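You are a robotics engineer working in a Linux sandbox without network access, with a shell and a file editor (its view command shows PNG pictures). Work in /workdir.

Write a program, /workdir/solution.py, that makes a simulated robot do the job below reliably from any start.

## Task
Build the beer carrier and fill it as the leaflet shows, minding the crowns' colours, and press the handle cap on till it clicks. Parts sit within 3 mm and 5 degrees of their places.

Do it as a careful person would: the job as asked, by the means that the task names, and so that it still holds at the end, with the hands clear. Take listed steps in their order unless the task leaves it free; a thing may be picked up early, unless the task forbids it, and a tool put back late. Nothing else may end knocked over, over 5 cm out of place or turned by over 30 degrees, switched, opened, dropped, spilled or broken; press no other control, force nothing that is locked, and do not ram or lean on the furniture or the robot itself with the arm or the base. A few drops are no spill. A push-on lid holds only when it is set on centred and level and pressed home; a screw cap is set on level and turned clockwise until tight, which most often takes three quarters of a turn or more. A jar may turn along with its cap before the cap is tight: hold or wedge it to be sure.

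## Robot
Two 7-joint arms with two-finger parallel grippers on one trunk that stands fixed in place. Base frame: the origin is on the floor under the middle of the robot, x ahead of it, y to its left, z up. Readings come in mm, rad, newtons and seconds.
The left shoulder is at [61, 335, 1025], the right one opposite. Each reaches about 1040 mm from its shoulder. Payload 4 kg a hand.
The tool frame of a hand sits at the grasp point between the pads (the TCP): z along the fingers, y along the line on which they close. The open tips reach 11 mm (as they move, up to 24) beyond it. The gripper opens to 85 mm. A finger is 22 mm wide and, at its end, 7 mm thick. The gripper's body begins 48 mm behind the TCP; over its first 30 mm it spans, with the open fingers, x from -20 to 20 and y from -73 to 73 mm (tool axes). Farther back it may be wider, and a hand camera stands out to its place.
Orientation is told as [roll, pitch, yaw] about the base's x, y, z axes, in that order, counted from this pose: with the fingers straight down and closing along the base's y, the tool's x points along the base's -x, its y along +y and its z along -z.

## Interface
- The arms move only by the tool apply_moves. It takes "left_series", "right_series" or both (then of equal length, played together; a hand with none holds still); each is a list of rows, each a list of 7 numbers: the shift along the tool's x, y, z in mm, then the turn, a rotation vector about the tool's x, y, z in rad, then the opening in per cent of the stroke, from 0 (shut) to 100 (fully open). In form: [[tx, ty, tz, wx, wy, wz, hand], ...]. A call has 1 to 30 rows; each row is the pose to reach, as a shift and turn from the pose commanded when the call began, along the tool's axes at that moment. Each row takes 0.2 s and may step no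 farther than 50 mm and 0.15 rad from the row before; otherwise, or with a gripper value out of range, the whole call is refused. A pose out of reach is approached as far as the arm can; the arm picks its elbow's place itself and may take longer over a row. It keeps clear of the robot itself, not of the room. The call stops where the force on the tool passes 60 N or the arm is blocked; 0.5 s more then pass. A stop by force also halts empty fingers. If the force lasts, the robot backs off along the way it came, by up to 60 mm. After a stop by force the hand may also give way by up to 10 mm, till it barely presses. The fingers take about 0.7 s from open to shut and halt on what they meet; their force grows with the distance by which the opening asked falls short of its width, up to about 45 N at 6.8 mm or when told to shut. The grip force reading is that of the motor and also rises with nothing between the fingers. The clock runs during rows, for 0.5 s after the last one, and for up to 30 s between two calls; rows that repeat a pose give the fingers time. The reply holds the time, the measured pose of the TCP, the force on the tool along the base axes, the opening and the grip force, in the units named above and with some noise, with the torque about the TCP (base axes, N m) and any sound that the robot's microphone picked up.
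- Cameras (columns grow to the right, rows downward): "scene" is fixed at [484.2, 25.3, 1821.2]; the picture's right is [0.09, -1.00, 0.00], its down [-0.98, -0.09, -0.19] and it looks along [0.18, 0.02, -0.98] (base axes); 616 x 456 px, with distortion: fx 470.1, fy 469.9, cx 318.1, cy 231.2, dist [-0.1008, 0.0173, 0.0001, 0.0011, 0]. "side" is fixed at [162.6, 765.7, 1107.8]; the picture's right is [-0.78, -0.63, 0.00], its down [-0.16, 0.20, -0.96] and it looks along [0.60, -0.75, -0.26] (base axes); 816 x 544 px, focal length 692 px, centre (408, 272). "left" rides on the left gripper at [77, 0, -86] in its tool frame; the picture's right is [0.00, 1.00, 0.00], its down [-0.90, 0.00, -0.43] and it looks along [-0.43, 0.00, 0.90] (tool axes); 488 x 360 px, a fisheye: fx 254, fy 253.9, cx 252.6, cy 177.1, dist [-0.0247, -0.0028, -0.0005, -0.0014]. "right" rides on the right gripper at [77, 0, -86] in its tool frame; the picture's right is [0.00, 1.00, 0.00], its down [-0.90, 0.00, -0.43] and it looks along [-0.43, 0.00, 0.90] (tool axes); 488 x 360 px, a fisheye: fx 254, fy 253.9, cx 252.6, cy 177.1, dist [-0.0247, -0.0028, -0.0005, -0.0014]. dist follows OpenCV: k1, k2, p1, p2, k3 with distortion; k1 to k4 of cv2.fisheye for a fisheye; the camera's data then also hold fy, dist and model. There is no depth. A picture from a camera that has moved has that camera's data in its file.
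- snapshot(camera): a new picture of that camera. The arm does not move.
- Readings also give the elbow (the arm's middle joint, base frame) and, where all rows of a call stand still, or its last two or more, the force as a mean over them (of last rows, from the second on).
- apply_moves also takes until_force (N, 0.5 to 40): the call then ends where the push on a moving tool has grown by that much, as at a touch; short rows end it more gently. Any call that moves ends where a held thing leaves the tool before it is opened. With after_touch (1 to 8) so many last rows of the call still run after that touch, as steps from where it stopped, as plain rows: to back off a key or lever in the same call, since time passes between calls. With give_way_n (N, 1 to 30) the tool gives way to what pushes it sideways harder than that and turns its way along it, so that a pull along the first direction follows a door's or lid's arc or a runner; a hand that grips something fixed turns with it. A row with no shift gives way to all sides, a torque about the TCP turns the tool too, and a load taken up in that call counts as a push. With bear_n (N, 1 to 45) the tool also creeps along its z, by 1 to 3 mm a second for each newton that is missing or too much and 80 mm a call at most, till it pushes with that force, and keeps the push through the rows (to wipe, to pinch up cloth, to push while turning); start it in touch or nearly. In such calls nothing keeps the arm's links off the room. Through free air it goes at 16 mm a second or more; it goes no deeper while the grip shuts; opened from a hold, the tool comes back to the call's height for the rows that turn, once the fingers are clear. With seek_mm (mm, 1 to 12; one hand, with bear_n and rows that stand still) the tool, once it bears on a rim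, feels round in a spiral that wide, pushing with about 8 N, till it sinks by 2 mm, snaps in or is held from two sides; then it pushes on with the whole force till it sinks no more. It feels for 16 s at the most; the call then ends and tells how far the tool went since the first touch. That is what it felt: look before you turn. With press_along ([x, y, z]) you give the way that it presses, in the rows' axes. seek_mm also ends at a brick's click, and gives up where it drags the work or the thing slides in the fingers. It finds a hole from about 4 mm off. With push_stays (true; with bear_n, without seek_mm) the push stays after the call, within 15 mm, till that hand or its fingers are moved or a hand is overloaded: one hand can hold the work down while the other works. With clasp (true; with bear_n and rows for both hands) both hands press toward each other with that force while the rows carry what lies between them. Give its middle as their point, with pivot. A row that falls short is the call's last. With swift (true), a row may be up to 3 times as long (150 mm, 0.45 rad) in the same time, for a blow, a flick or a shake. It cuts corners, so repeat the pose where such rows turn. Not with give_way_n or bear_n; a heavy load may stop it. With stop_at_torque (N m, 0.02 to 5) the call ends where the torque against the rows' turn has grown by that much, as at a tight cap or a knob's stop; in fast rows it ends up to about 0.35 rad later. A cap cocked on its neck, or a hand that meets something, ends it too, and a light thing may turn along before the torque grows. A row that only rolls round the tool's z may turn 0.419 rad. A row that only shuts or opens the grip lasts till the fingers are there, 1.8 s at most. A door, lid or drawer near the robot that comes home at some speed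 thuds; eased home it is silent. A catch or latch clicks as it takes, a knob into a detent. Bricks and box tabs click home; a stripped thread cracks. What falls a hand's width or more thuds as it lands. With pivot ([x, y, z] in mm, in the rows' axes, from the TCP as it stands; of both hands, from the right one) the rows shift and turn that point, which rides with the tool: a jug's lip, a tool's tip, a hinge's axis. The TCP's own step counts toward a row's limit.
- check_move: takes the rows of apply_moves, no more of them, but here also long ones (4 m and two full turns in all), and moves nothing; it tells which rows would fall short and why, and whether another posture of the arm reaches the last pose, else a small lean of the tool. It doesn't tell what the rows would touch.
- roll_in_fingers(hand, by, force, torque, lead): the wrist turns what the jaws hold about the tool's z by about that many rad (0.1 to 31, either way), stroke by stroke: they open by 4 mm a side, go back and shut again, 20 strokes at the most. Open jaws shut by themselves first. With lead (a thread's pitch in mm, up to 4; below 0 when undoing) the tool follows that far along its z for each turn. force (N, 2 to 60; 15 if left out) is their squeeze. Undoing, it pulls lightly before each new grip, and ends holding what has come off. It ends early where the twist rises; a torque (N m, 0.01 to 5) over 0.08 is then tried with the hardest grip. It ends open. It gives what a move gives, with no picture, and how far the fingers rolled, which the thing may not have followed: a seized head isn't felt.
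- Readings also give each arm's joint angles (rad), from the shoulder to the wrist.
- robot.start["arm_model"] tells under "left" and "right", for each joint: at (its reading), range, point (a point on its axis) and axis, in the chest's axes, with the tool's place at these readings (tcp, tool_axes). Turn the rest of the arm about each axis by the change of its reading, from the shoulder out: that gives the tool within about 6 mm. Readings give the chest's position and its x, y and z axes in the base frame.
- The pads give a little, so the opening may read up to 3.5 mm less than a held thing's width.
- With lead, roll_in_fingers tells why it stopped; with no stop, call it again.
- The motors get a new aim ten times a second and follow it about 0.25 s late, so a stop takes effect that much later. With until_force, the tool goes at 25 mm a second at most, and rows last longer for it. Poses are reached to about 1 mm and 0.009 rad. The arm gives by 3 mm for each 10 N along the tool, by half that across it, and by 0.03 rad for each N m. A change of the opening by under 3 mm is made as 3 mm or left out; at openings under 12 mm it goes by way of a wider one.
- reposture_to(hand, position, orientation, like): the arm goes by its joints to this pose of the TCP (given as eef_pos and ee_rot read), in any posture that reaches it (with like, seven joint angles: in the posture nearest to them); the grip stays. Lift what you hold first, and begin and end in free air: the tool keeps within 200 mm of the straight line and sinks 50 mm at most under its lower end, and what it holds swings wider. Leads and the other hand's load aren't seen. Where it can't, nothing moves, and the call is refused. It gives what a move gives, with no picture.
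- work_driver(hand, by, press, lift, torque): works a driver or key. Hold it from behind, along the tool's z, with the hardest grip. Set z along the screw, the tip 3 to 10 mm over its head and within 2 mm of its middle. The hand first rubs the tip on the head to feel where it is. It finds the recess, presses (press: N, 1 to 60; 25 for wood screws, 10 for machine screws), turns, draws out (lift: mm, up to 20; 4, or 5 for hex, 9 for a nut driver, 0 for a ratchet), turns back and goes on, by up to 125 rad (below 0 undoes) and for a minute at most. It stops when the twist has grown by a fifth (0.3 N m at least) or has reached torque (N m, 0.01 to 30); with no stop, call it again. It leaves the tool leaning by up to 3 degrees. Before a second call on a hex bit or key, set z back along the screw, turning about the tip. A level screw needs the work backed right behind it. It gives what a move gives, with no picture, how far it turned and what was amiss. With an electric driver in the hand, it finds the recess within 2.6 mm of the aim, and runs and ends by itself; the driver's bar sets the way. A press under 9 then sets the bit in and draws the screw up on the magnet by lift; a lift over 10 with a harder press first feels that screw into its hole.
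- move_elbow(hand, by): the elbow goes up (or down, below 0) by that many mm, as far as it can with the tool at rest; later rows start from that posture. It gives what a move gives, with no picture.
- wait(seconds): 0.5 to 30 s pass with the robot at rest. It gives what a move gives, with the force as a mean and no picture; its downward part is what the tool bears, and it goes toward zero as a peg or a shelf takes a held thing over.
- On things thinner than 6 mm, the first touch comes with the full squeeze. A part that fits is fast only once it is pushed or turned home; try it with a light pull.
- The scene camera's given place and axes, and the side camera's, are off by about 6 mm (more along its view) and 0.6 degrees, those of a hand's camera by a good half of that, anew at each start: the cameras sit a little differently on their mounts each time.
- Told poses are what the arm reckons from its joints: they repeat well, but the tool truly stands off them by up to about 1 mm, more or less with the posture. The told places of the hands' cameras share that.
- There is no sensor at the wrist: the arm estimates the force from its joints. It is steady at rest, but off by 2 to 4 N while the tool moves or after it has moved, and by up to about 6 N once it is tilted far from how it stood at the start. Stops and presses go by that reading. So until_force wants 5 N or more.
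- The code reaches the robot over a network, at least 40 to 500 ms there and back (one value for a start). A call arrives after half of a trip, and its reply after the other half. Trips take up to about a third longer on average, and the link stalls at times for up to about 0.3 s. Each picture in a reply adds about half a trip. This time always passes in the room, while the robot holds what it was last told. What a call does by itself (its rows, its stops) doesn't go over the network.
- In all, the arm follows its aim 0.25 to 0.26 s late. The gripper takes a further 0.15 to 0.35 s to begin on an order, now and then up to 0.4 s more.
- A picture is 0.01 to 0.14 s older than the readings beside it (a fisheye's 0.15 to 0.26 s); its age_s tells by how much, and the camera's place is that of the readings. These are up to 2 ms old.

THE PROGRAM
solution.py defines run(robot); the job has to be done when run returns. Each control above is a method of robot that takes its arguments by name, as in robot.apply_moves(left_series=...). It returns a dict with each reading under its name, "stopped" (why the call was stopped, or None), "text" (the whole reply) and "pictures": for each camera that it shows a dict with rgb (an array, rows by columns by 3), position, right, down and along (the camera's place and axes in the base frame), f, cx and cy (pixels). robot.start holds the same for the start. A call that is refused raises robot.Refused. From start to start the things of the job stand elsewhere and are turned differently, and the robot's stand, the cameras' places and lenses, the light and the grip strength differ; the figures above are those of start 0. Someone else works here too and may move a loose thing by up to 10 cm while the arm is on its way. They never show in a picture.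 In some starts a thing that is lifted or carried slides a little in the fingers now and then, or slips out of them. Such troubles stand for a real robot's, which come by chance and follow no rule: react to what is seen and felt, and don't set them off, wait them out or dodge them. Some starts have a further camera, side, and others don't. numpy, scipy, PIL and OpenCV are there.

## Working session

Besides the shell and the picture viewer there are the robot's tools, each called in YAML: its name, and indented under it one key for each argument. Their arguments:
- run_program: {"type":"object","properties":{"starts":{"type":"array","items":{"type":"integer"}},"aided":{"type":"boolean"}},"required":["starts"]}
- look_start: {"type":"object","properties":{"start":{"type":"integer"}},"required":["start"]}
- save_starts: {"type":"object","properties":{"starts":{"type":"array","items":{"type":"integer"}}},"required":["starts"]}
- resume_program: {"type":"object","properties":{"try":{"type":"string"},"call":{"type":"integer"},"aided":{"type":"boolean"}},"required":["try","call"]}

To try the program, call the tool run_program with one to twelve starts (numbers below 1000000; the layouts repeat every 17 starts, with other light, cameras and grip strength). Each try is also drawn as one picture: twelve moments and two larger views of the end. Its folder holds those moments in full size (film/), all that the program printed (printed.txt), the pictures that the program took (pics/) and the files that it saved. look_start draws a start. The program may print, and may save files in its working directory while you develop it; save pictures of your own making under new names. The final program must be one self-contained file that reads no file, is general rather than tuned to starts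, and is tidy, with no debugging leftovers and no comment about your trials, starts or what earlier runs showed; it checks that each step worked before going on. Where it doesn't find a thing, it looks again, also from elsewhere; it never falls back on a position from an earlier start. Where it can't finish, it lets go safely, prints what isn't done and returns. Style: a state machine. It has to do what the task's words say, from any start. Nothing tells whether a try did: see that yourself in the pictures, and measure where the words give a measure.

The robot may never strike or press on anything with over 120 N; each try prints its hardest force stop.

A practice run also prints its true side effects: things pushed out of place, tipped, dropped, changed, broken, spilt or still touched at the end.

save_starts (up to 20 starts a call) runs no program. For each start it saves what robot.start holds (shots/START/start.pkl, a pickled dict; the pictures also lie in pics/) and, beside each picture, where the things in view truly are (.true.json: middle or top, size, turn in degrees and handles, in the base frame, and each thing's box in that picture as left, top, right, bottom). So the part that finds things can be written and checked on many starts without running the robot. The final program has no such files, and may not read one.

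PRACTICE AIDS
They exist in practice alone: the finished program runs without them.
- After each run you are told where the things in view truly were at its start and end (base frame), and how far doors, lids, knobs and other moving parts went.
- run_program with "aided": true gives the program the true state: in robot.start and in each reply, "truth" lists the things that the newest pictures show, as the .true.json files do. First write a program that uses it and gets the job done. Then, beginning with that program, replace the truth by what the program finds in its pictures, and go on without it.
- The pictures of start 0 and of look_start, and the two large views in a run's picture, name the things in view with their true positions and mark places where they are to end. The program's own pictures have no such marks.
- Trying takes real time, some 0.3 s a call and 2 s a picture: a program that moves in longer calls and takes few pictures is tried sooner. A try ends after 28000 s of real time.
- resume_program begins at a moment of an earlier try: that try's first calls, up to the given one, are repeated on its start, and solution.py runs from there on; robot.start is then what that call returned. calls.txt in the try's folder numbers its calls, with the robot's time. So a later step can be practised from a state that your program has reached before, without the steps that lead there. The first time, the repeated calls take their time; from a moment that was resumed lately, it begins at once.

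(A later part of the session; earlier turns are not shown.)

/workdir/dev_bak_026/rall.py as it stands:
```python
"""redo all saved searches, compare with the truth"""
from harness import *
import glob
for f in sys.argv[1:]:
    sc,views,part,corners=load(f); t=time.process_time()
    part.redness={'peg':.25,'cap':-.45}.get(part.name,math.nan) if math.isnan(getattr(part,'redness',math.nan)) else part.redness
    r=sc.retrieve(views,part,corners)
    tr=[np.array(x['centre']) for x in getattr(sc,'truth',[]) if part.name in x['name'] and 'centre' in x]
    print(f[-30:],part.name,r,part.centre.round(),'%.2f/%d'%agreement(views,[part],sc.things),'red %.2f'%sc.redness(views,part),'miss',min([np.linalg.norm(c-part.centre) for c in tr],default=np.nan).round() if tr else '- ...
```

View /workdir/v/a.png

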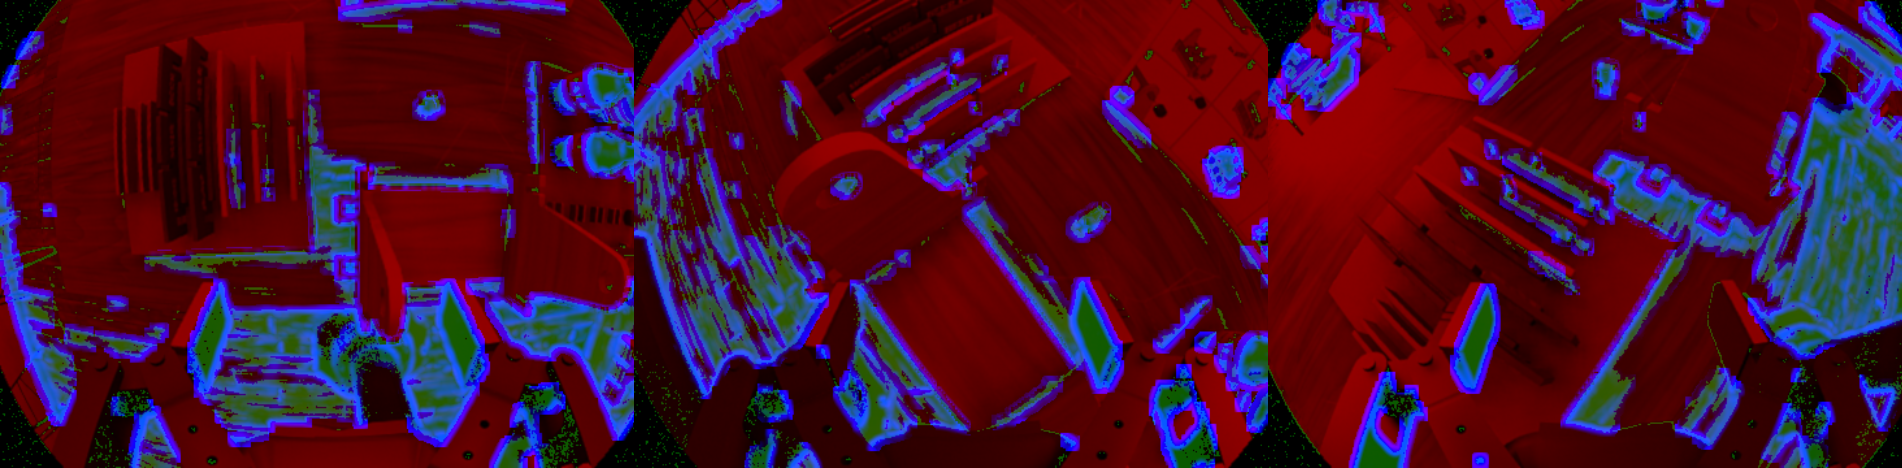

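```bash
cd /workdir/dev; wc -l p*.py; diff -r /workdir/dev_bak_026 . 2>/dev/null | grep -v '^Only' | head -300
```

```text
    15 p0_head.py
   156 p1_geometry.py
   273 p2_solids.py
   104 p3_models.py
   309 p4_fitting.py
   441 p5_arms.py
   214 p6_kit.py
   242 p7_scene.py
   104 p8_plans.py
   711 p9_job.py
    39 pfit.py
  2608 total
Binary files /workdir/dev_bak_026/__pycache__/harness.cpython-313.pyc and ./__pycache__/harness.cpython-313.pyc differ
diff -r /workdir/dev_bak_026/harness.py ./harness.py
60c60
< Solid.__getstate__=lambda s:{k:v for k,v in s.__dict__.items() if k not in('edges','skin')}
---
> Solid.__getstate__=lambda s:{k:v for k,v in s.__dict__.items() if k not in('edges','skin','wire')}
62c62
< Part.losses=0
---
> Part.losses=0; Part.missing=False; Part.tint=None
diff -r /workdir/dev_bak_026/p2_solids.py ./p2_solids.py
173a174,179
>     def wire(self):
>         """Points along all edges, the outermost first."""
>         points = np.vstack([shape.edges(10.0)[:, :3] for shape in self.shapes])
>         return points[np.argsort(-np.linalg.norm(points - self.centre, axis=1), kind="stable")]
> 
>     @functools.cached_property
176,177c182
<         points = np.vstack([shape.edges(10.0)[:, :3] for shape in self.shapes])
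<         points = points[np.unique(np.floor(points / 9), axis=0, return_index=True)[1]]
---
>         points = self.wire[np.unique(np.floor(self.wire / 9), axis=0, return_index=True)[1]]
179a185,187
>     def lowest(self, place):
>         return apply(place, self.wire)[:, 2].min()
> 
183c191
<         return shift(-x, -y, -apply(stance, self.skin[:, :3])[:, 2].min()) @ stance
---
>         return shift(-x, -y, -self.lowest(stance)) @ stance
diff -r /workdir/dev_bak_026/p4_fitting.py ./p4_fitting.py
136,137c136,137
< def unexplained(view, things):
<     """The view without the ridges that the things account for."""
---
> def unexplained(view, things, likely):
>     """The view with only those ridges that lie by likely pixels and that the things don't account for."""
142a143
>     near = cv2.dilate(cv2.erode(likely.astype(np.uint8), np.ones((3, 3))), np.ones((11, 11)))
144c145
<     rest.ridges = np.where(known, np.minimum(view.ridges, 0), view.ridges)
---
>     rest.ridges = np.where(near > known, view.ridges, np.minimum(view.ridges, 0))
diff -r /workdir/dev_bak_026/p6_kit.py ./p6_kit.py
98,99c98,99
<         self.kind, self.astray, self.last_seen, self.losses = kind, astray, None, 0
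<         self.colour, self.redness = None, math.nan
---
>         self.kind, self.astray, self.colour, self.tint = kind, astray, None, None
>         self.missing, self.last_seen, self.losses = False, None, 0
106,108d105
<     def lowest(self, place):
<         return apply(place, self.solid.skin[:, :3])[:, 2].min()
< 
128,129c125,127
<         """Count the part as missing."""
<         self.last_seen, self.astray, self.losses = self.pose, True, self.losses + 1
---
>         """Count the part as missing; a place where it was found but never taken hold of does not count as its last."""
>         self.last_seen = self.pose if self.last_seen is None else self.last_seen
>         self.missing, self.astray, self.losses = True, True, self.losses + 1
130a129,135
> 
>     def may_show(self, colours):
>         """Which colours the part may have: any, or if its tint is known, those about as red and not much brighter."""
>         if self.tint is None:
>             return np.ones(colours.shape[:-1], bool)
>         redness, own = ((c[..., 0] - c[..., 1]) / (c[..., 0] + c[..., 1] + 1) for c in (colours, self.tint))
>         return (np.abs(redness - own) < 0.1 + 0.35 * abs(own)) & (colours.sum(-1) < 2.1 * self.tint.sum())
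diff -r /workdir/dev_bak_026/p7_scene.py ./p7_scene.py
49c49
<         return [part for part in self.parts if part.last_seen is not None]
---
>         return [part for part in self.parts if part.missing]
54c54
<         ghosts = [Thing(part.name, part.solid, shift(z=TABLE_Z + 8 - part.lowest(part.last_seen)) @ part.last_seen)
---
>         ghosts = [Thing(part.name, part.solid, shift(z=TABLE_Z + 8 - part.solid.lowest(part.last_seen)) @ part.last_seen)
162c162
<         bare, trials = [unexplained(view, others) for view in views], []
---
>         bare, trials = [unexplained(view, others, part.may_show(view.image)) for view in views], []
173c173
<                     if rests and not abs(self.redness(views, part) - part.redness) > 0.1 + 0.35 * abs(part.redness):
---
>                     if rests and (tint := self.tint(views, part)) is not None and part.may_show(tint):
179c179
<                 height = part.lowest(part.pose) - TABLE_Z
---
>                 height = part.solid.lowest(part.pose) - TABLE_Z
181c181
<                 part.last_seen = None
---
>                 part.missing = False
208c208
<             part.redness = self.redness(views, part) if part.kind in (PEGS, CAPS) else math.nan
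---
>             part.tint = self.tint(views, part) if part.kind in (PEGS, CAPS) else None
216,217c216,217
<     def redness(self, views, part):
<         """How much more red than green the part shows, from -1 to 1; not a number if it is hidden."""
---
>     def tint(self, views, part):
>         """The part's middle colour in the views; None if it is hidden."""
219,220c219,220
<         red, green, _ = np.vstack([self.colours_at(view, points, part) for view in views]).T
<         return np.median((red - green) / (red + green + 1)) if len(red) else math.nan
---
>         colours = np.vstack([self.colours_at(view, points, part) for view in views])
>         return np.median(colours, 0) if len(colours) else None
diff -r /workdir/dev_bak_026/p8_plans.py ./p8_plans.py
25,28c25,28
<         planners = [cls(scene, step, parts, margin) for margin in (2.5, 0.5, -1.0, -4.0)]
<         for planner in planners[:3]:
<             if plan := planner.straight(step.hands) or step.kind is PEGS and planner.by_the_table():
<                 return plan
---
>         roomy, fair, tight, _ = planners = [cls(scene, step, parts, margin) for margin in (2.5, 0.5, -1.0, -4.0)]
>         if plan := (roomy.straight(step.hands) or fair.straight(step.hands)
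>                     or step.kind is PEGS and (roomy.by_the_table() or fair.by_the_table()) or tight.straight(step.hands)):
>             return plan
diff -r /workdir/dev_bak_026/p9_job.py ./p9_job.py
6c6
< LEEWAY, BOTTLE_LEEWAY, TOP_LEEWAY, BENCH_LEEWAY = 3.2, 8.0, 5.0, 7.5
---
> LEEWAY, STANDING_LEEWAY, TOP_LEEWAY, BENCH_LEEWAY = 3.2, 8.0, 5.0, 7.5
363c363
<         part.pose, arm.held, arm.width = part.expected, part, arm.gap
---
>         part.pose, part.last_seen, arm.held, arm.width = part.expected, None, part, arm.gap
584c584
<         if short > (BOTTLE_LEEWAY if part.kind is BOTTLES else LEEWAY):
---
>         if short > (STANDING_LEEWAY if part.kind is BOTTLES or step.aside else LEEWAY):
diff -r /workdir/dev_bak_026/rall.py ./rall.py
1c1
< """redo all saved searches, compare with the truth"""
---
> """redo saved searches, compare with the truth"""
3a4,12
> tints={}
> def tint_of(f,name):
>     d=os.path.dirname(f)
>     if (d,name) not in tints:
>         cs=[]
>         for g in sorted(glob.glob(d+'/0*.pkl'))[2:12]:
>             sc,views,*_=load(g); cs+=[t for p in sc.parts if p.name==name and (t:=sc.tint(views,p)) is not None]
>         tints[d,name]=np.median(cs,0)
>     return tints[d,name]
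6c15
<     part.redness={'peg':.25,'cap':-.45}.get(part.name,math.nan) if math.isnan(getattr(part,'redness',math.nan)) else part.redness
---
>     if part.name in('peg','cap') and part.tint is None: part.tint=tint_of(f,part.name)
9c18
<     print(f[-30:],part.name,r,part.centre.round(),'%.2f/%d'%agreement(views,[part],sc.things),'red %.2f'%sc.redness(views,part),'miss',min([np.linalg.norm(c-part.centre) for c in tr],default=np.nan).round() if tr else '-',f'cpu {time.process_time()-t:.0f}',flush=True)
---
>     print(f[-30:],part.name,r,part.centre.round(),part.pose[:3,2].round(1),'%.2f/%d'%agreement(views,[part],sc.things),'tint',part.tint,sc.tint(views,part),'miss',min([np.linalg.norm(c-part.centre) for c in tr],default=np.nan).round() if tr else '-',f'cpu {time.process_time()-t:.0f}',flush=True)
```

```bash
cd /workdir/dev; cat p7_scene.py
```

```text
# ----------------------------------------------------------------------------
# The scene: where the things are, as the hand cameras tell
# ----------------------------------------------------------------------------

SURE, PLAIN = 0.55, 0.92
REACHES = (3.0, 7.0, 16.0)

# How a part may have come to rest: on one of its sides, or leaning on something.
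RESTING = [np.eye(4), turn("x", 90), turn("x", 180), turn("y", 90)]
LEANING = [turn("x", roll) for roll in (30, 60, 120, 150)] + [
    turn("y", pitch) @ turn("x", roll) for pitch in (-50, -25, 25, 50) for roll in (0, 90)]
LEVELS, ALOFT = (0, TRAY_TOP, FLOOR_TOP), (5, 35, 70, 100)


class Memory:
    """Where some things and views were at a moment."""

    def __init__(self, things, views=()):
        self.things = [(thing, thing.pose, thing.seat) for thing in things]
        self.views = [(view, view.pose) for view in views]

    def restore(self):
        for thing, place, seat in self.things:
            thing.pose, thing.seat = place, seat
        for view, place in self.views:
            view.pose = place


class Scene:
    """The kit on its rack and mat, and the carrier as it grows on its floor."""

    def __init__(self, rig):
        self.rig = rig
        self.table, self.leaflet = Thing("table", TABLE), Thing("leaflet", LEAFLET, shift(890, 20, TABLE_Z))
        self.floor, self.rack, self.mat = Part(FLOORS), Thing("rack", RACK), Thing("mat", MAT)
        boards = (PANELS, PANELS, RAILS, RAILS, LONG_DIVIDERS, CROSS_DIVIDERS, CROSS_DIVIDERS)
        self.parts = [Part(kind, self.rack, shift(0, y, TRAY_TOP), IN_HOLDER) for kind, y in zip(boards, RACK_ROWS)]
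        self.parts += [Part(PEGS, self.mat, shift(PEG_COLUMN, y, TRAY_TOP), IN_HOLDER) for y in PEG_ROWS]
        self.parts += [Part(BOTTLES, self.mat, shift(x, y, TRAY_TOP), STANDING) for x in (20.5, 108.5) for y in (89.3, -0.8, -91)]
        self.parts += [Part(HANDLES, self.mat, upright((-129, 100.3, 29.5), -90), (2, 1, 1, 0.001, 0.005, 0.005)),
                       Part(CAPS, self.mat, shift(-69, -106, TRAY_TOP), STANDING)]
        self.bases = [self.floor, self.rack, self.mat]
        self.things = self.bases + self.parts
        self.calibrated = False
        rig.things = [self.table, Thing("things not yet seen", Solid([block(550, 1250, -600, 640, 700, 1005)]))]

    @property
    def missing(self):
        return [part for part in self.parts if part.missing]

    @property
    def obstacles(self):
        """All that the arms keep clear of; a missing part may stand right under where it was last."""
        ghosts = [Thing(part.name, part.solid, shift(z=TABLE_Z + 8 - part.solid.lowest(part.last_seen)) @ part.last_seen)
                  for part in self.missing]
        return [self.table, self.leaflet] + self.things + ghosts

    def match(self, views, things):
        return agreement(views, things, self.things)[0]

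    def settle(self, views, bases, pinned=False):
        """Fit the bases with their riders to the nearest edges in the views, as the first view's arm reckons."""
        plays = [LEAD_PLAY] + [SECOND_PLAY] * len(views) if self.calibrated else [MOUNT_PLAY] * len(views)
        refine(views, list(dict.fromkeys(thing for base in bases for thing in base.family)), self.things,
               {} if pinned else dict(zip(views, plays)), FINE if self.calibrated else COARSE)
        for base in bases:
            base.seat = base.pose if base.anchor is None else inverse(base.anchor.pose) @ base.pose

    def fit(self, views, bases, reaches, trust=1.0):
        """Fit the first base, line the views up on it, and fit the other bases in them."""
        for view in views:
            view.pose = view.mounted
        self.locate(views, bases[0], reaches, trust)
        for view in views if len(views) > 1 else ():
            self.register(view, views, bases[0])
        for base in bases[1:]:
            self.locate(views, base, reaches, trust, pinned=True)
        self.settle(views, bases)

    def locate(self, views, base, reaches, trust=1.0, pinned=False):
        """Fit the base where it is thought to be, or elsewhere if it fits so much better there as to outweigh the doubt."""
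        expected = level(base.pose, shift(z=TABLE_Z)) if base in self.bases else base.pose
        hints, base.hints, outset = base.hints, [], Memory([], views)

        def trial(doubt, place):
            outset.restore()
            base.put(place)
            self.settle(views, [base], pinned)
            return support(views, base.family, self.things) - trust * doubt, Memory(base.family, views)

        trials = [trial(0, expected)]
        if self.match(views, base.family) < PLAIN:
            outset.restore()
            starts = [(expected, reach, min(reach, 13)) for reach in reaches] + [(hint, 4.5, 6) for hint in hints]
            trials += [trial(*guess) for guess in self.guesses(views, base, starts)]
            max(trials, key=lambda each: each[0])[1].restore()

    def guesses(self, views, base, starts):
        """The likeliest poses with their doubts, sought from starts that are given by pose, reach and doubt."""
        lever = np.clip(0.6 * np.linalg.norm(base.solid.half), 30, 140)
        spans = (base.play >= np.repeat((1.0, 0.02), 3)) / np.repeat((1.0, lever), 3)
        found = []
        for start, reach, doubt in starts:
            base.put(start)
            for place in search(views, base, self.things, reach * spans, 2 if reach > 5 else 1):
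                base.put(place)
                found.append((support(views, base.family, self.things) - doubt, doubt, place))
        return [guess[1:] for guess in sorted(found, key=lambda guess: -guess[0])[:3 if base.riders else 6]]

    def register(self, view, views, base):
        """The arms' told poses disagree a little: try shifting a view that does not see the base as the others do."""
        if self.match([view], base.family) < PLAIN:
            outset = Memory(base.family, views)
            trials = [(support(views, base.family, self.things) + 4, outset)]
            for place in search([view], base, self.things, (6, 6, 5, 0, 0, 0), 2):
                outset.restore()
                if np.linalg.norm((place - base.pose)[:3, 3]) > 1.0:
                    view.pose = base.pose @ inverse(place) @ view.pose
                    self.settle(views, [base])
                    trials.append((support(views, base.family, self.things), Memory(base.family, views)))
            max(trials, key=lambda each: each[0])[1].restore()

    def follow(self, views, *bases, trust=1.0):
        """Bring the bases up to date from the views; raises Lost for one that these don't bear out."""
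        before = Memory([thing for base in bases for thing in base.family])
        self.fit(views, bases, REACHES, trust)
        for base in bases:
            if self.match(views, base.family) < SURE:
                before.restore()
                raise Lost(base)

    def confirm(self, view, part, wary):
        """Bring a part up to date, along with its tray; a wary look doubts a tray that fits only fairly."""
        bases = [part.anchor, part] if part.anchor in self.bases else [part]
        before = Memory(bases[0].family)
        part.hints = [part.pose @ shift(x=along) for along in (-40, -32, -24, 24, 32, 40) if part.anchor is self.rack]
        self.fit([view], bases, REACHES)
        share, count = agreement([view], bases[0].family, self.things)
        if wary and len(bases) > 1 and share < 0.8 and count > 200 or self.match([view], [part]) < SURE:
            before.restore()
            raise Lost(bases[0] if wary and share < 0.8 else part)

    def find(self, view, base, stances, corners):
        """Search a rectangle of the table for a thing with its riders; tells whether it is there."""
        before, results = base.pose, []
        base.rest_on(None, before, LOOSE)
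        for place in sweep([view], base, stances, corners, 6, 4):
            base.put(place)
            self.fit([view], [base], (7.0,))
            results.append((self.match([view], base.family), base.pose))
        share, place = max(results, key=lambda result: result[0])
        base.put(place if share > 0.65 else before)
        if share > 0.65:
            self.fit([view], [base], (2.0,))
        return share > 0.65

    def retrieve(self, views, part, corners):
        """Search a rectangle for a part that may lie anyhow; tells whether it is there.

        A small part is first sought lying flat in all views at once; then the first view leads, at any height or slant."""
        others = [thing for thing in self.things if thing is not part]
        bare, trials = [unexplained(view, others, part.may_show(view.image)) for view in views], []
        about_centre = [shift(*part.solid.centre) @ turn(axis, 180) @ shift(*-part.solid.centre) for axis in "xy"]
        body = np.vstack([part.solid.skin, (*part.solid.centre, -part.solid.distance(part.solid.centre[None])[0])])
        rounds = [(bare, RESTING, LEVELS, 0.92), (bare[:1], RESTING, ALOFT, 0.8), (bare[:1], LEANING, ALOFT, 0.6)]
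        for lookouts, tumbles, heights, least in rounds if part.kind in (PEGS, CAPS) else rounds[1:]:
            rough = [part.last_seen] + sweep(lookouts, part, self.stances(part.solid, tumbles, heights), corners, 5, 60)
            for place in distinct(part.solid, [polish(bare, part, place) for place in rough], 8):
                for flip in [np.eye(4)] + about_centre:
                    part.set_down(place @ flip, TUMBLED)
                    refine(views, [part], self.things, {}, COARSE)
                    rests = -5 < crowding(others + [self.table], placed(body, [part.pose])) < 8
                    if rests and (tint := self.tint(views, part)) is not None and part.may_show(tint):
                        trials.append((support(bare, [part], self.things), self.match(views, [part]), part.pose))
            backing, share, place = max(trials, key=lambda trial: trial[0], default=(0, 0, None))
            if backing > 10 and share > least:
                part.set_down(place, TUMBLED)
                self.settle(views, [part] + self.bases)
                height = part.solid.lowest(part.pose) - TABLE_Z
                part.set_down(shift(z=-height * (height < 3)) @ part.pose)
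                part.missing = False
                return True
        part.set_down(OUT_OF_SIGHT)
        return False

    @staticmethod
    def stances(solid, tumbles, heights):
        """Poses over the origin at which a tumbled solid may lie, on the table or above it."""
        for tumble in tumbles:
            standing = solid.standing(tumble)
            radius = np.linalg.norm(apply(standing, solid.skin[:, :3])[:, :2], axis=1).max()
            for height, yaw in itertools.product(heights, np.linspace(0, 360, math.ceil(0.9 * radius), endpoint=False)):
                yield upright((0, 0, TABLE_Z + height), yaw) @ standing

    def calibrate(self, views, things):
        """Fit how the cameras sit on the hands along with the things, starting from the views as they lie."""
        refine(views, things, self.things, dict.fromkeys(views, ARM_PLAY), COARSE, [arm.mount for arm in self.rig.arms])

    def adopt(self, views):
        """Fit the cameras' mounts and all things for good, and expect the things as they are seen."""
        self.calibrated = True
        for tray in (self.rack, self.mat):
            self.locate(views, tray, (10.0,), pinned=True)
        self.calibrate(views, self.things)
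        for thing in self.things:
            thing.seat = thing.pose if thing.anchor is None else level(inverse(thing.anchor.pose) @ thing.pose, thing.seat)
        for part in self.parts:
            part.tint = self.tint(views, part) if part.kind in (PEGS, CAPS) else None

    def colours_at(self, view, points, spare=None):
        """The colours at those of the points that nothing hides, unless it is the spare thing."""
        pixels = view.project(points)
        hidden = np.any([thing.blocks(points, view.pose[:3, 3]) for thing in view.hands + self.things if thing is not spare], 0)
        return view.colours(pixels[None])[0][view.shows(pixels) & ~hidden]

    def tint(self, views, part):
        """The part's middle colour in the views; None if it is hidden."""
        points = (apply(part.pose, part.solid.skin[:, :3]) + part.centre) / 2
        colours = np.vstack([self.colours_at(view, points, part) for view in views])
        return np.median(colours, 0) if len(colours) else None

    def crown_colour(self, views, bottle):
        """Read from the top or the skirt of the crown, in the view where glare pales it least."""
        top = np.c_[np.vstack([circle(8, corners=8), circle(3, corners=4)]), np.full(12, 170.5)]
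        skirt = np.c_[circle(14.8, corners=24), np.full(24, 166.0)]
        colours = []
        for view, (points, normals) in itertools.product(views, ((top, UP), (skirt, unit(skirt * (1, 1, 0))))):
            points = apply(bottle.pose, points)
            facing = (unit(view.pose[:3, 3] - points) * (normals @ bottle.pose[:3, :3].T)).sum(1) > 0.4
            if facing.any() and len(seen := self.colours_at(view, points[facing])) >= 4:
                colours.append(np.median(seen, 0))
        if not colours:
            return None
        red, green, blue = max(colours, key=lambda colour: colour[0] - colour[2])
        if red - blue < 60:
            return "black"
        return "yellow" if green - blue > 0.45 * (red - blue) else "red"


def level(place, like):
    """The pose at the height and slant of another."""
    return upright((*place[:2, 3], like[2, 3]), heading(place @ inverse(like))) @ pose(rotation=like[:3, :3])
```

```bash
cd /workdir/dev; sed -n 100,309p p4_fitting.py; cat rall.py an132b.py
```

```text
    found = [EdgeMatch(view, thing, scenery) for view in views for thing in things]
    return [match for match in found if match.count >= 4]


def search(views, thing, scenery, spans, keep, width=1.3):
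    """The likeliest poses of the thing with its riders on a grid; spans are half ranges at its pivot."""
    spans, frame = np.asarray(spans, float), thing.pose @ thing.pivot
    matches = matches_of(views, thing.family, scenery)
    if not matches:
        return []
    speeds = [m.slopes()[1] @ carried_over(inverse(frame) @ m.thing.pose) * spans for m in matches]
    sizes = np.abs(np.vstack(speeds))
    reach = float(np.clip(np.ceil(np.percentile(sizes.sum(1), 90)) + 3, 5, 60))
    counts = np.ceil(np.percentile(sizes, 90, axis=0) / (1.2 * width))
    while np.prod(2 * counts + 1) > 12000:
        counts, width = np.ceil(counts * 0.8 - 0.2), width / 0.8
    axes = [np.linspace(-1, 1, 2 * int(n) + 1) if n else np.zeros(1) for n in counts]
    grid = np.stack(np.meshgrid(*axes, indexing="ij"), -1).reshape(-1, 6).astype(np.float32)
    score, stride = np.zeros(len(grid), np.float32), math.ceil(len(sizes) / 900)
    for match, speed in zip(matches, speeds):
        table = np.pad(match.read_profiles(reach).evidence(width)[::stride], ((0, 0), (1, 1)))
        index = grid @ (speed[::stride].T / PROFILE_STEP).astype(np.float32) + (reach / PROFILE_STEP + 1.5)
        score += table[np.arange(len(table)), np.clip(index.astype(np.int32), 0, table.shape[1] - 1)].sum(1)
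    score -= 0.03 * score.max() * (grid ** 2).sum(1)
    peaks = []
    while len(peaks) < keep and np.isfinite(score).any():
        peaks.append(grid[score.argmax()] * spans)
        score[(np.abs(grid * spans - peaks[-1]) < np.repeat((2.0, 0.025), 3)).all(1)] = -np.inf
    return [frame @ nudge(peak) @ inverse(thing.pivot) for peak in peaks]


def directions(along):
    """Which of the eight directions of a view's ridges the vectors have."""
    return np.round(np.arctan2(along[:, 1], along[:, 0]) * 8 / np.pi).astype(int) % 8


def unexplained(view, things, likely):
    """The view with only those ridges that lie by likely pixels and that the things don't account for."""
    known = np.zeros(view.ridges.shape, np.uint8)
    for match in matches_of([view], things, things):
        columns, rows = np.round(match.pixels).astype(int).T
        known[directions(match.along), rows, columns] = 1
    known = np.array([cv2.dilate(known[i - 1] | known[i] | known[i - 7], np.ones((5, 5))) for i in range(8)])
    near = cv2.dilate(cv2.erode(likely.astype(np.uint8), np.ones((3, 3))), np.ones((11, 11)))
    rest = copy.copy(view)
    rest.ridges = np.where(near > known, view.ridges, np.minimum(view.ridges, 0))
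    return rest


def outline_scores(view, things, shifts, turns=np.eye(3)[None]):
    """How well the things' outlines lie on ridges of the view, for each shift and turn about the first thing's centre."""
    points, ahead = [np.zeros((0, 3))], [np.zeros((0, 3))]
    for thing in things:
        rows, outline = visible_edges(view, thing, things)
        points.append(apply(thing.pose, rows[outline, :3]))
        ahead.append(apply(thing.pose, rows[outline, :3] + rows[outline, 3:6]))
    points, ahead, centre = np.vstack(points), np.vstack(ahead), things[0].centre
    stride = max(1, math.ceil(len(points) / 130))
    points, ahead = points[::stride], ahead[::stride]
    bins = directions(view.project(ahead) - view.project(points))
    pixels = view.project((points - centre) @ turns.transpose(0, 2, 1) + (centre + shifts[:, None]))
    inside = view.shows(pixels)
    columns, rows = np.moveaxis(np.round(pixels).astype(int) * inside[..., None], -1, 0)
    return stride * (view.ridges[bins, rows, columns] * inside).sum(1)


def distinct(solid, peaks, keep):
    """Of the poses in peaks (pairs of score and pose), the best ones that give the solid's box different places."""
    places = np.array([place for _, place in sorted(peaks, key=lambda peak: -peak[0])])
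    axes, shape = places[:, :3, :3], solid.half * max(1, 12 / np.ptp(solid.half))
    boxes = np.c_[axes @ solid.centre + places[:, :3, 3], (axes * shape @ axes.transpose(0, 2, 1)).reshape(-1, 9)]
    chosen = []
    while len(places) and len(chosen) < keep:
        chosen.append(places[0])
        others = np.abs(boxes - boxes[0]).max(1) > min(11, solid.half.max() / 3)
        places, boxes = places[others], boxes[others]
    return chosen


def sweep(views, thing, stances, corners, step, keep):
    """The likeliest poses of a thing and its riders: each stance is tried all over a level rectangle."""
    peaks = []
    low, high = np.array(corners, float)
    tiles = np.maximum(np.round((high - low) / 130), 1)
    size = (high - low) / tiles
    shifts = np.stack(np.meshgrid(*[np.arange(-s / 2, s / 2, step) for s in size], [0.0]), -1).reshape(-1, 3)
    for tile, stance in itertools.product(itertools.product(*[range(int(n)) for n in tiles]), stances):
        thing.move_to(shift(*(low + (np.array(tile) + 0.5) * size)) @ stance)
        score = sum(outline_scores(view, thing.family, shifts) for view in views)
        for _ in range(2):
            best = score.argmax()
            peaks.append((score[best], shift(*shifts[best]) @ thing.pose))
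            score[np.linalg.norm(shifts - shifts[best], axis=1) < 15] = -np.inf
    return distinct(thing.solid, peaks, keep)


def polish(views, thing, place, count=1500):
    """Score and pose where the outline suits all views best, near a pose that only the first view gave."""
    chance, yaw = np.random.default_rng(0), 4 / thing.solid.half.max()
    for scale in (1.0, 0.6, 0.35, 0.2):
        thing.move_to(place)
        centre, spread = thing.centre, scale * (np.arange(count) > 0)[:, None]
        depths = chance.normal(0, 15, (count, 1)) * unit(centre - views[0].pose[:3, 3])
        shifts = spread * (chance.normal(0, 3, (count, 3)) + depths)
        turns = Rotation.from_rotvec(spread * chance.normal(0, (0.16, 0.16, yaw), (count, 3))).as_matrix()
        scores = sum(outline_scores(view, [thing], shifts, turns) for view in views)
        best = scores.argmax()
        place = pose(centre + shifts[best], turns[best]) @ shift(*-centre) @ place
    return scores[best], place


class Mount:
    """How a camera sits on its hand, as a change to its told pose; the footing is how far its whole arm is off."""

    def __init__(self, view, tool):
        self.footing = Thing("footing", None).rest_on(None, np.eye(4), FOOTING_PLAY)
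        self.roots = {side: inverse(view.told) @ tool @ shift(11.0, 47.0 * side, -26.9) for side in (1, -1)}
        self.sightings = []
        self.read_fingers(view)

    def read_fingers(self, view):
        """Start afresh from the light strips on the open fingers; sightings that no mount explains are left out."""
        sighting = [self.strip_root(view, root, side) for side, root in self.roots.items()]
        if self.explain(sighting) < 18:
            self.sightings.append(sighting)
        self.explain(np.median(self.sightings, 0) if self.sightings else [])

    def explain(self, sighting):
        """Set up and solve the linear equations that a sighting gives for the change; tells how unlikely that is."""
        slopes, misses = [np.diag(1 / np.array(MOUNT_PLAY))], [np.zeros(6)]
        for root, sight in zip(self.roots.values(), map(unit, sighting)):
            across = (np.eye(3) - np.outer(sight, sight)) / 0.1
            slopes.append(across @ np.c_[np.eye(3), np.cross(np.eye(3), root[:3, 3]).T])
            misses.append(across @ root[:3, 3])
        self.slopes, self.misses = np.vstack(slopes), np.hstack(misses)
        change = np.linalg.lstsq(self.slopes, self.misses, rcond=None)[0]
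        self.pose = nudge(change)
        return np.sum((self.slopes @ change - self.misses) ** 2)

    @staticmethod
    def strip_root(view, frame, side):
        """Where a strip seems to begin, in the camera's axes; it should do so at the frame and run along its z."""
        y, z = np.meshgrid(np.arange(-210, 210) / 10, np.arange(-260, 420) / 10)
        points = apply(frame, np.stack([0 * y, side * y, z], -1))
        light = np.maximum(view.light(view.pixels(points)).mean(-1), 0) + 0.002

        def patch(width, length, aside, ahead):
            return np.roll(cv2.blur(light, (width, length)), (-ahead, -aside), (0, 1))

        def rise(profile):
            return np.gradient(cv2.GaussianBlur(profile[None], (0, 0), 3)[0])

        borders = np.maximum(patch(8, 150, 34, 90), patch(8, 150, -34, 90))
        contrast = np.minimum(patch(30, 150, 0, 90) / borders, patch(14, 20, 10, 20) / patch(14, 20, 10, -20))
        row, column = np.unravel_index((contrast * (np.abs(y) < 17) * (np.abs(z) < 22)).argmax(), y.shape)
        across = rise(light[row + 20:row + 170].mean(0))
        column += (across[column - 36:column].argmax() + across[column:column + 36].argmin() - 36) // 2
        along = rise(light[:, column + 4:column + 18].mean(1))
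        return points[row - 25 + along[row - 25:row + 25].argmax(), column].copy()


def refine(views, things, scenery, plays, widths, mounts=()):
    """Least-squares fit to the edges, sought within ever smaller widths (pixels).

    Fitted are the things, each within its play, the views that have a play, and the given mounts."""
    bodies = [*things, *(mount.footing for mount in mounts)]
    slots = {key: 6 * i + np.arange(6) for i, key in enumerate([*bodies, *plays, *mounts])}
    slack = {view: offset(view.mounted, view.pose) for view in plays}

    def observe(slopes, miss, weight):
        slopes = {key: slope for key, slope in slopes.items() if key in slots}
        index = np.concatenate([slots[key] for key in slopes])
        matrix = np.hstack(list(slopes.values()))
        normal[np.ix_(index, index)] += (matrix.T * weight) @ matrix
        right[index] += (matrix.T * weight) @ miss

    for width in widths:
        matches = [match.read_profiles(math.ceil(2 * width + 2)) for match in matches_of(views, things, scenery)]
        for _ in range(3):
            normal, right = np.zeros((6 * len(slots),) * 2), np.zeros(6 * len(slots))
            for body in bodies:
                observe({body: carried_over(body.pivot), body.anchor: -carried_over(body.seat @ body.pivot)},
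                        offset(body.pose @ body.pivot, body.expected @ body.pivot), 1 / np.maximum(body.play, 1e-4) ** 2)
            for view, play in plays.items():
                observe({view: np.eye(6)}, -slack[view], 1 / np.square(play))
            for mount in mounts:
                observe({mount: mount.slopes}, mount.misses - mount.slopes @ offset(np.eye(4), mount.pose), 1.0)
            for match in matches:
                view, (offsets, by_thing, by_camera) = match.view, match.slopes()
                observe({match.thing: by_thing, view: by_camera, view.mount: by_camera,
                         view.mount.footing: by_camera @ carried_over(view.pose)}, *match.nearest(offsets, width))
            step = np.linalg.solve(normal, right)
            for each in [*bodies, *mounts]:
                each.pose = each.pose @ nudge(step[slots[each]])
            for view in plays:
                slack[view] += step[slots[view]]
                view.pose = view.mounted @ nudge(slack[view])


def agreement(views, things, scenery):
    """The share of the things' visible outline that lies on edges in the pictures, and its length."""
    weights = [m.read_profiles(4).nearest(np.zeros(m.count), 0.9)[1][m.outline] for m in matches_of(views, things, scenery)]
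    weights = np.concatenate(weights + [np.zeros(0)])
    return (float(np.mean(weights > 0.25)) if len(weights) else 0.0), len(weights)


def support(views, things, scenery):
    """How many of the things' edge samples lie on edges in the pictures, less a share of those that don't."""
    return sum(m.read_profiles(4).nearest(np.zeros(m.count), 0.7)[1].sum() - 0.4 * m.count
               for m in matches_of(views, things, scenery))
"""redo saved searches, compare with the truth"""
from harness import *
import glob
tints={}
def tint_of(f,name):
    d=os.path.dirname(f)
    if (d,name) not in tints:
        cs=[]
        for g in sorted(glob.glob(d+'/0*.pkl'))[2:12]:
            sc,views,*_=load(g); cs+=[t for p in sc.parts if p.name==name and (t:=sc.tint(views,p)) is not None]
        tints[d,name]=np.median(cs,0)
    return tints[d,name]
for f in sys.argv[1:]:
    sc,views,part,corners=load(f); t=time.process_time()
    if part.name in('peg','cap') and part.tint is None: part.tint=tint_of(f,part.name)
    r=sc.retrieve(views,part,corners)
    tr=[np.array(x['centre']) for x in getattr(sc,'truth',[]) if part.name in x['name'] and 'centre' in x]
    print(f[-30:],part.name,r,part.centre.round(),part.pose[:3,2].round(1),'%.2f/%d'%agreement(views,[part],sc.things),'tint',part.tint,sc.tint(views,part),'miss',min([np.linalg.norm(c-part.centre) for c in tr],default=np.nan).round() if tr else '-',f'cpu {time.process_time()-t:.0f}',flush=True)
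from harness import *
import glob
sc,views,part,corners=load(glob.glob(f'/workdir/runs/029_start132/fit/R0286_*.pkl')[0]); part.tint=np.array([68.8,44.2,26.])
others=[t for t in sc.things if t is not part]; bare=[unexplained(v,others,part.may_show(v.image)) for v in views]
body = np.vstack([part.solid.skin, (*part.solid.centre, -part.solid.distance(part.solid.centre[None])[0])])
def rep(place,tag):
    r0=[float(outline_scores(v,[part],np.zeros((1,3)))[0].round()) for v in bare if part.put(place) is None]
    part.set_down(place,TUMBLED); refine(views,[part],sc.things,{},COARSE)
    print(tag,r0,part.centre.round(),np.round(part.pose[:3,2],1),'sup %.1f'%support(bare,[part],sc.things),'%.2f/%d'%agreement(views,[part],sc.things),'crowd %.1f'%crowding(others+[sc.table],placed(body,[part.pose])),sc.tint(views,part))
rep(upright((688,156,740),3)@part.solid.standing(turn('x',90)),'truth')
rough=sweep(bare,part,sc.stances(part.solid,RESTING,LEVELS),corners,5,60)
print([tuple(apply(p,part.solid.centre).round().astype(int).tolist()) for p in rough[:40]])
pol=[polish(bare,part,p) for p in rough]
for p in distinct(part.solid,pol,14): rep(p,'d')
ims=[]
for v,b in zip(views,bare): ims.append(cv2.resize(np.dstack([np.clip(b.ridges.max(0)*400,0,255),part.may_show(v.image)*90,v.image.mean(-1)*.6]).astype(np.uint8),None,fx=1.3,fy=1.3))
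sheet(ims,'/workdir/v/a.png',3)
```

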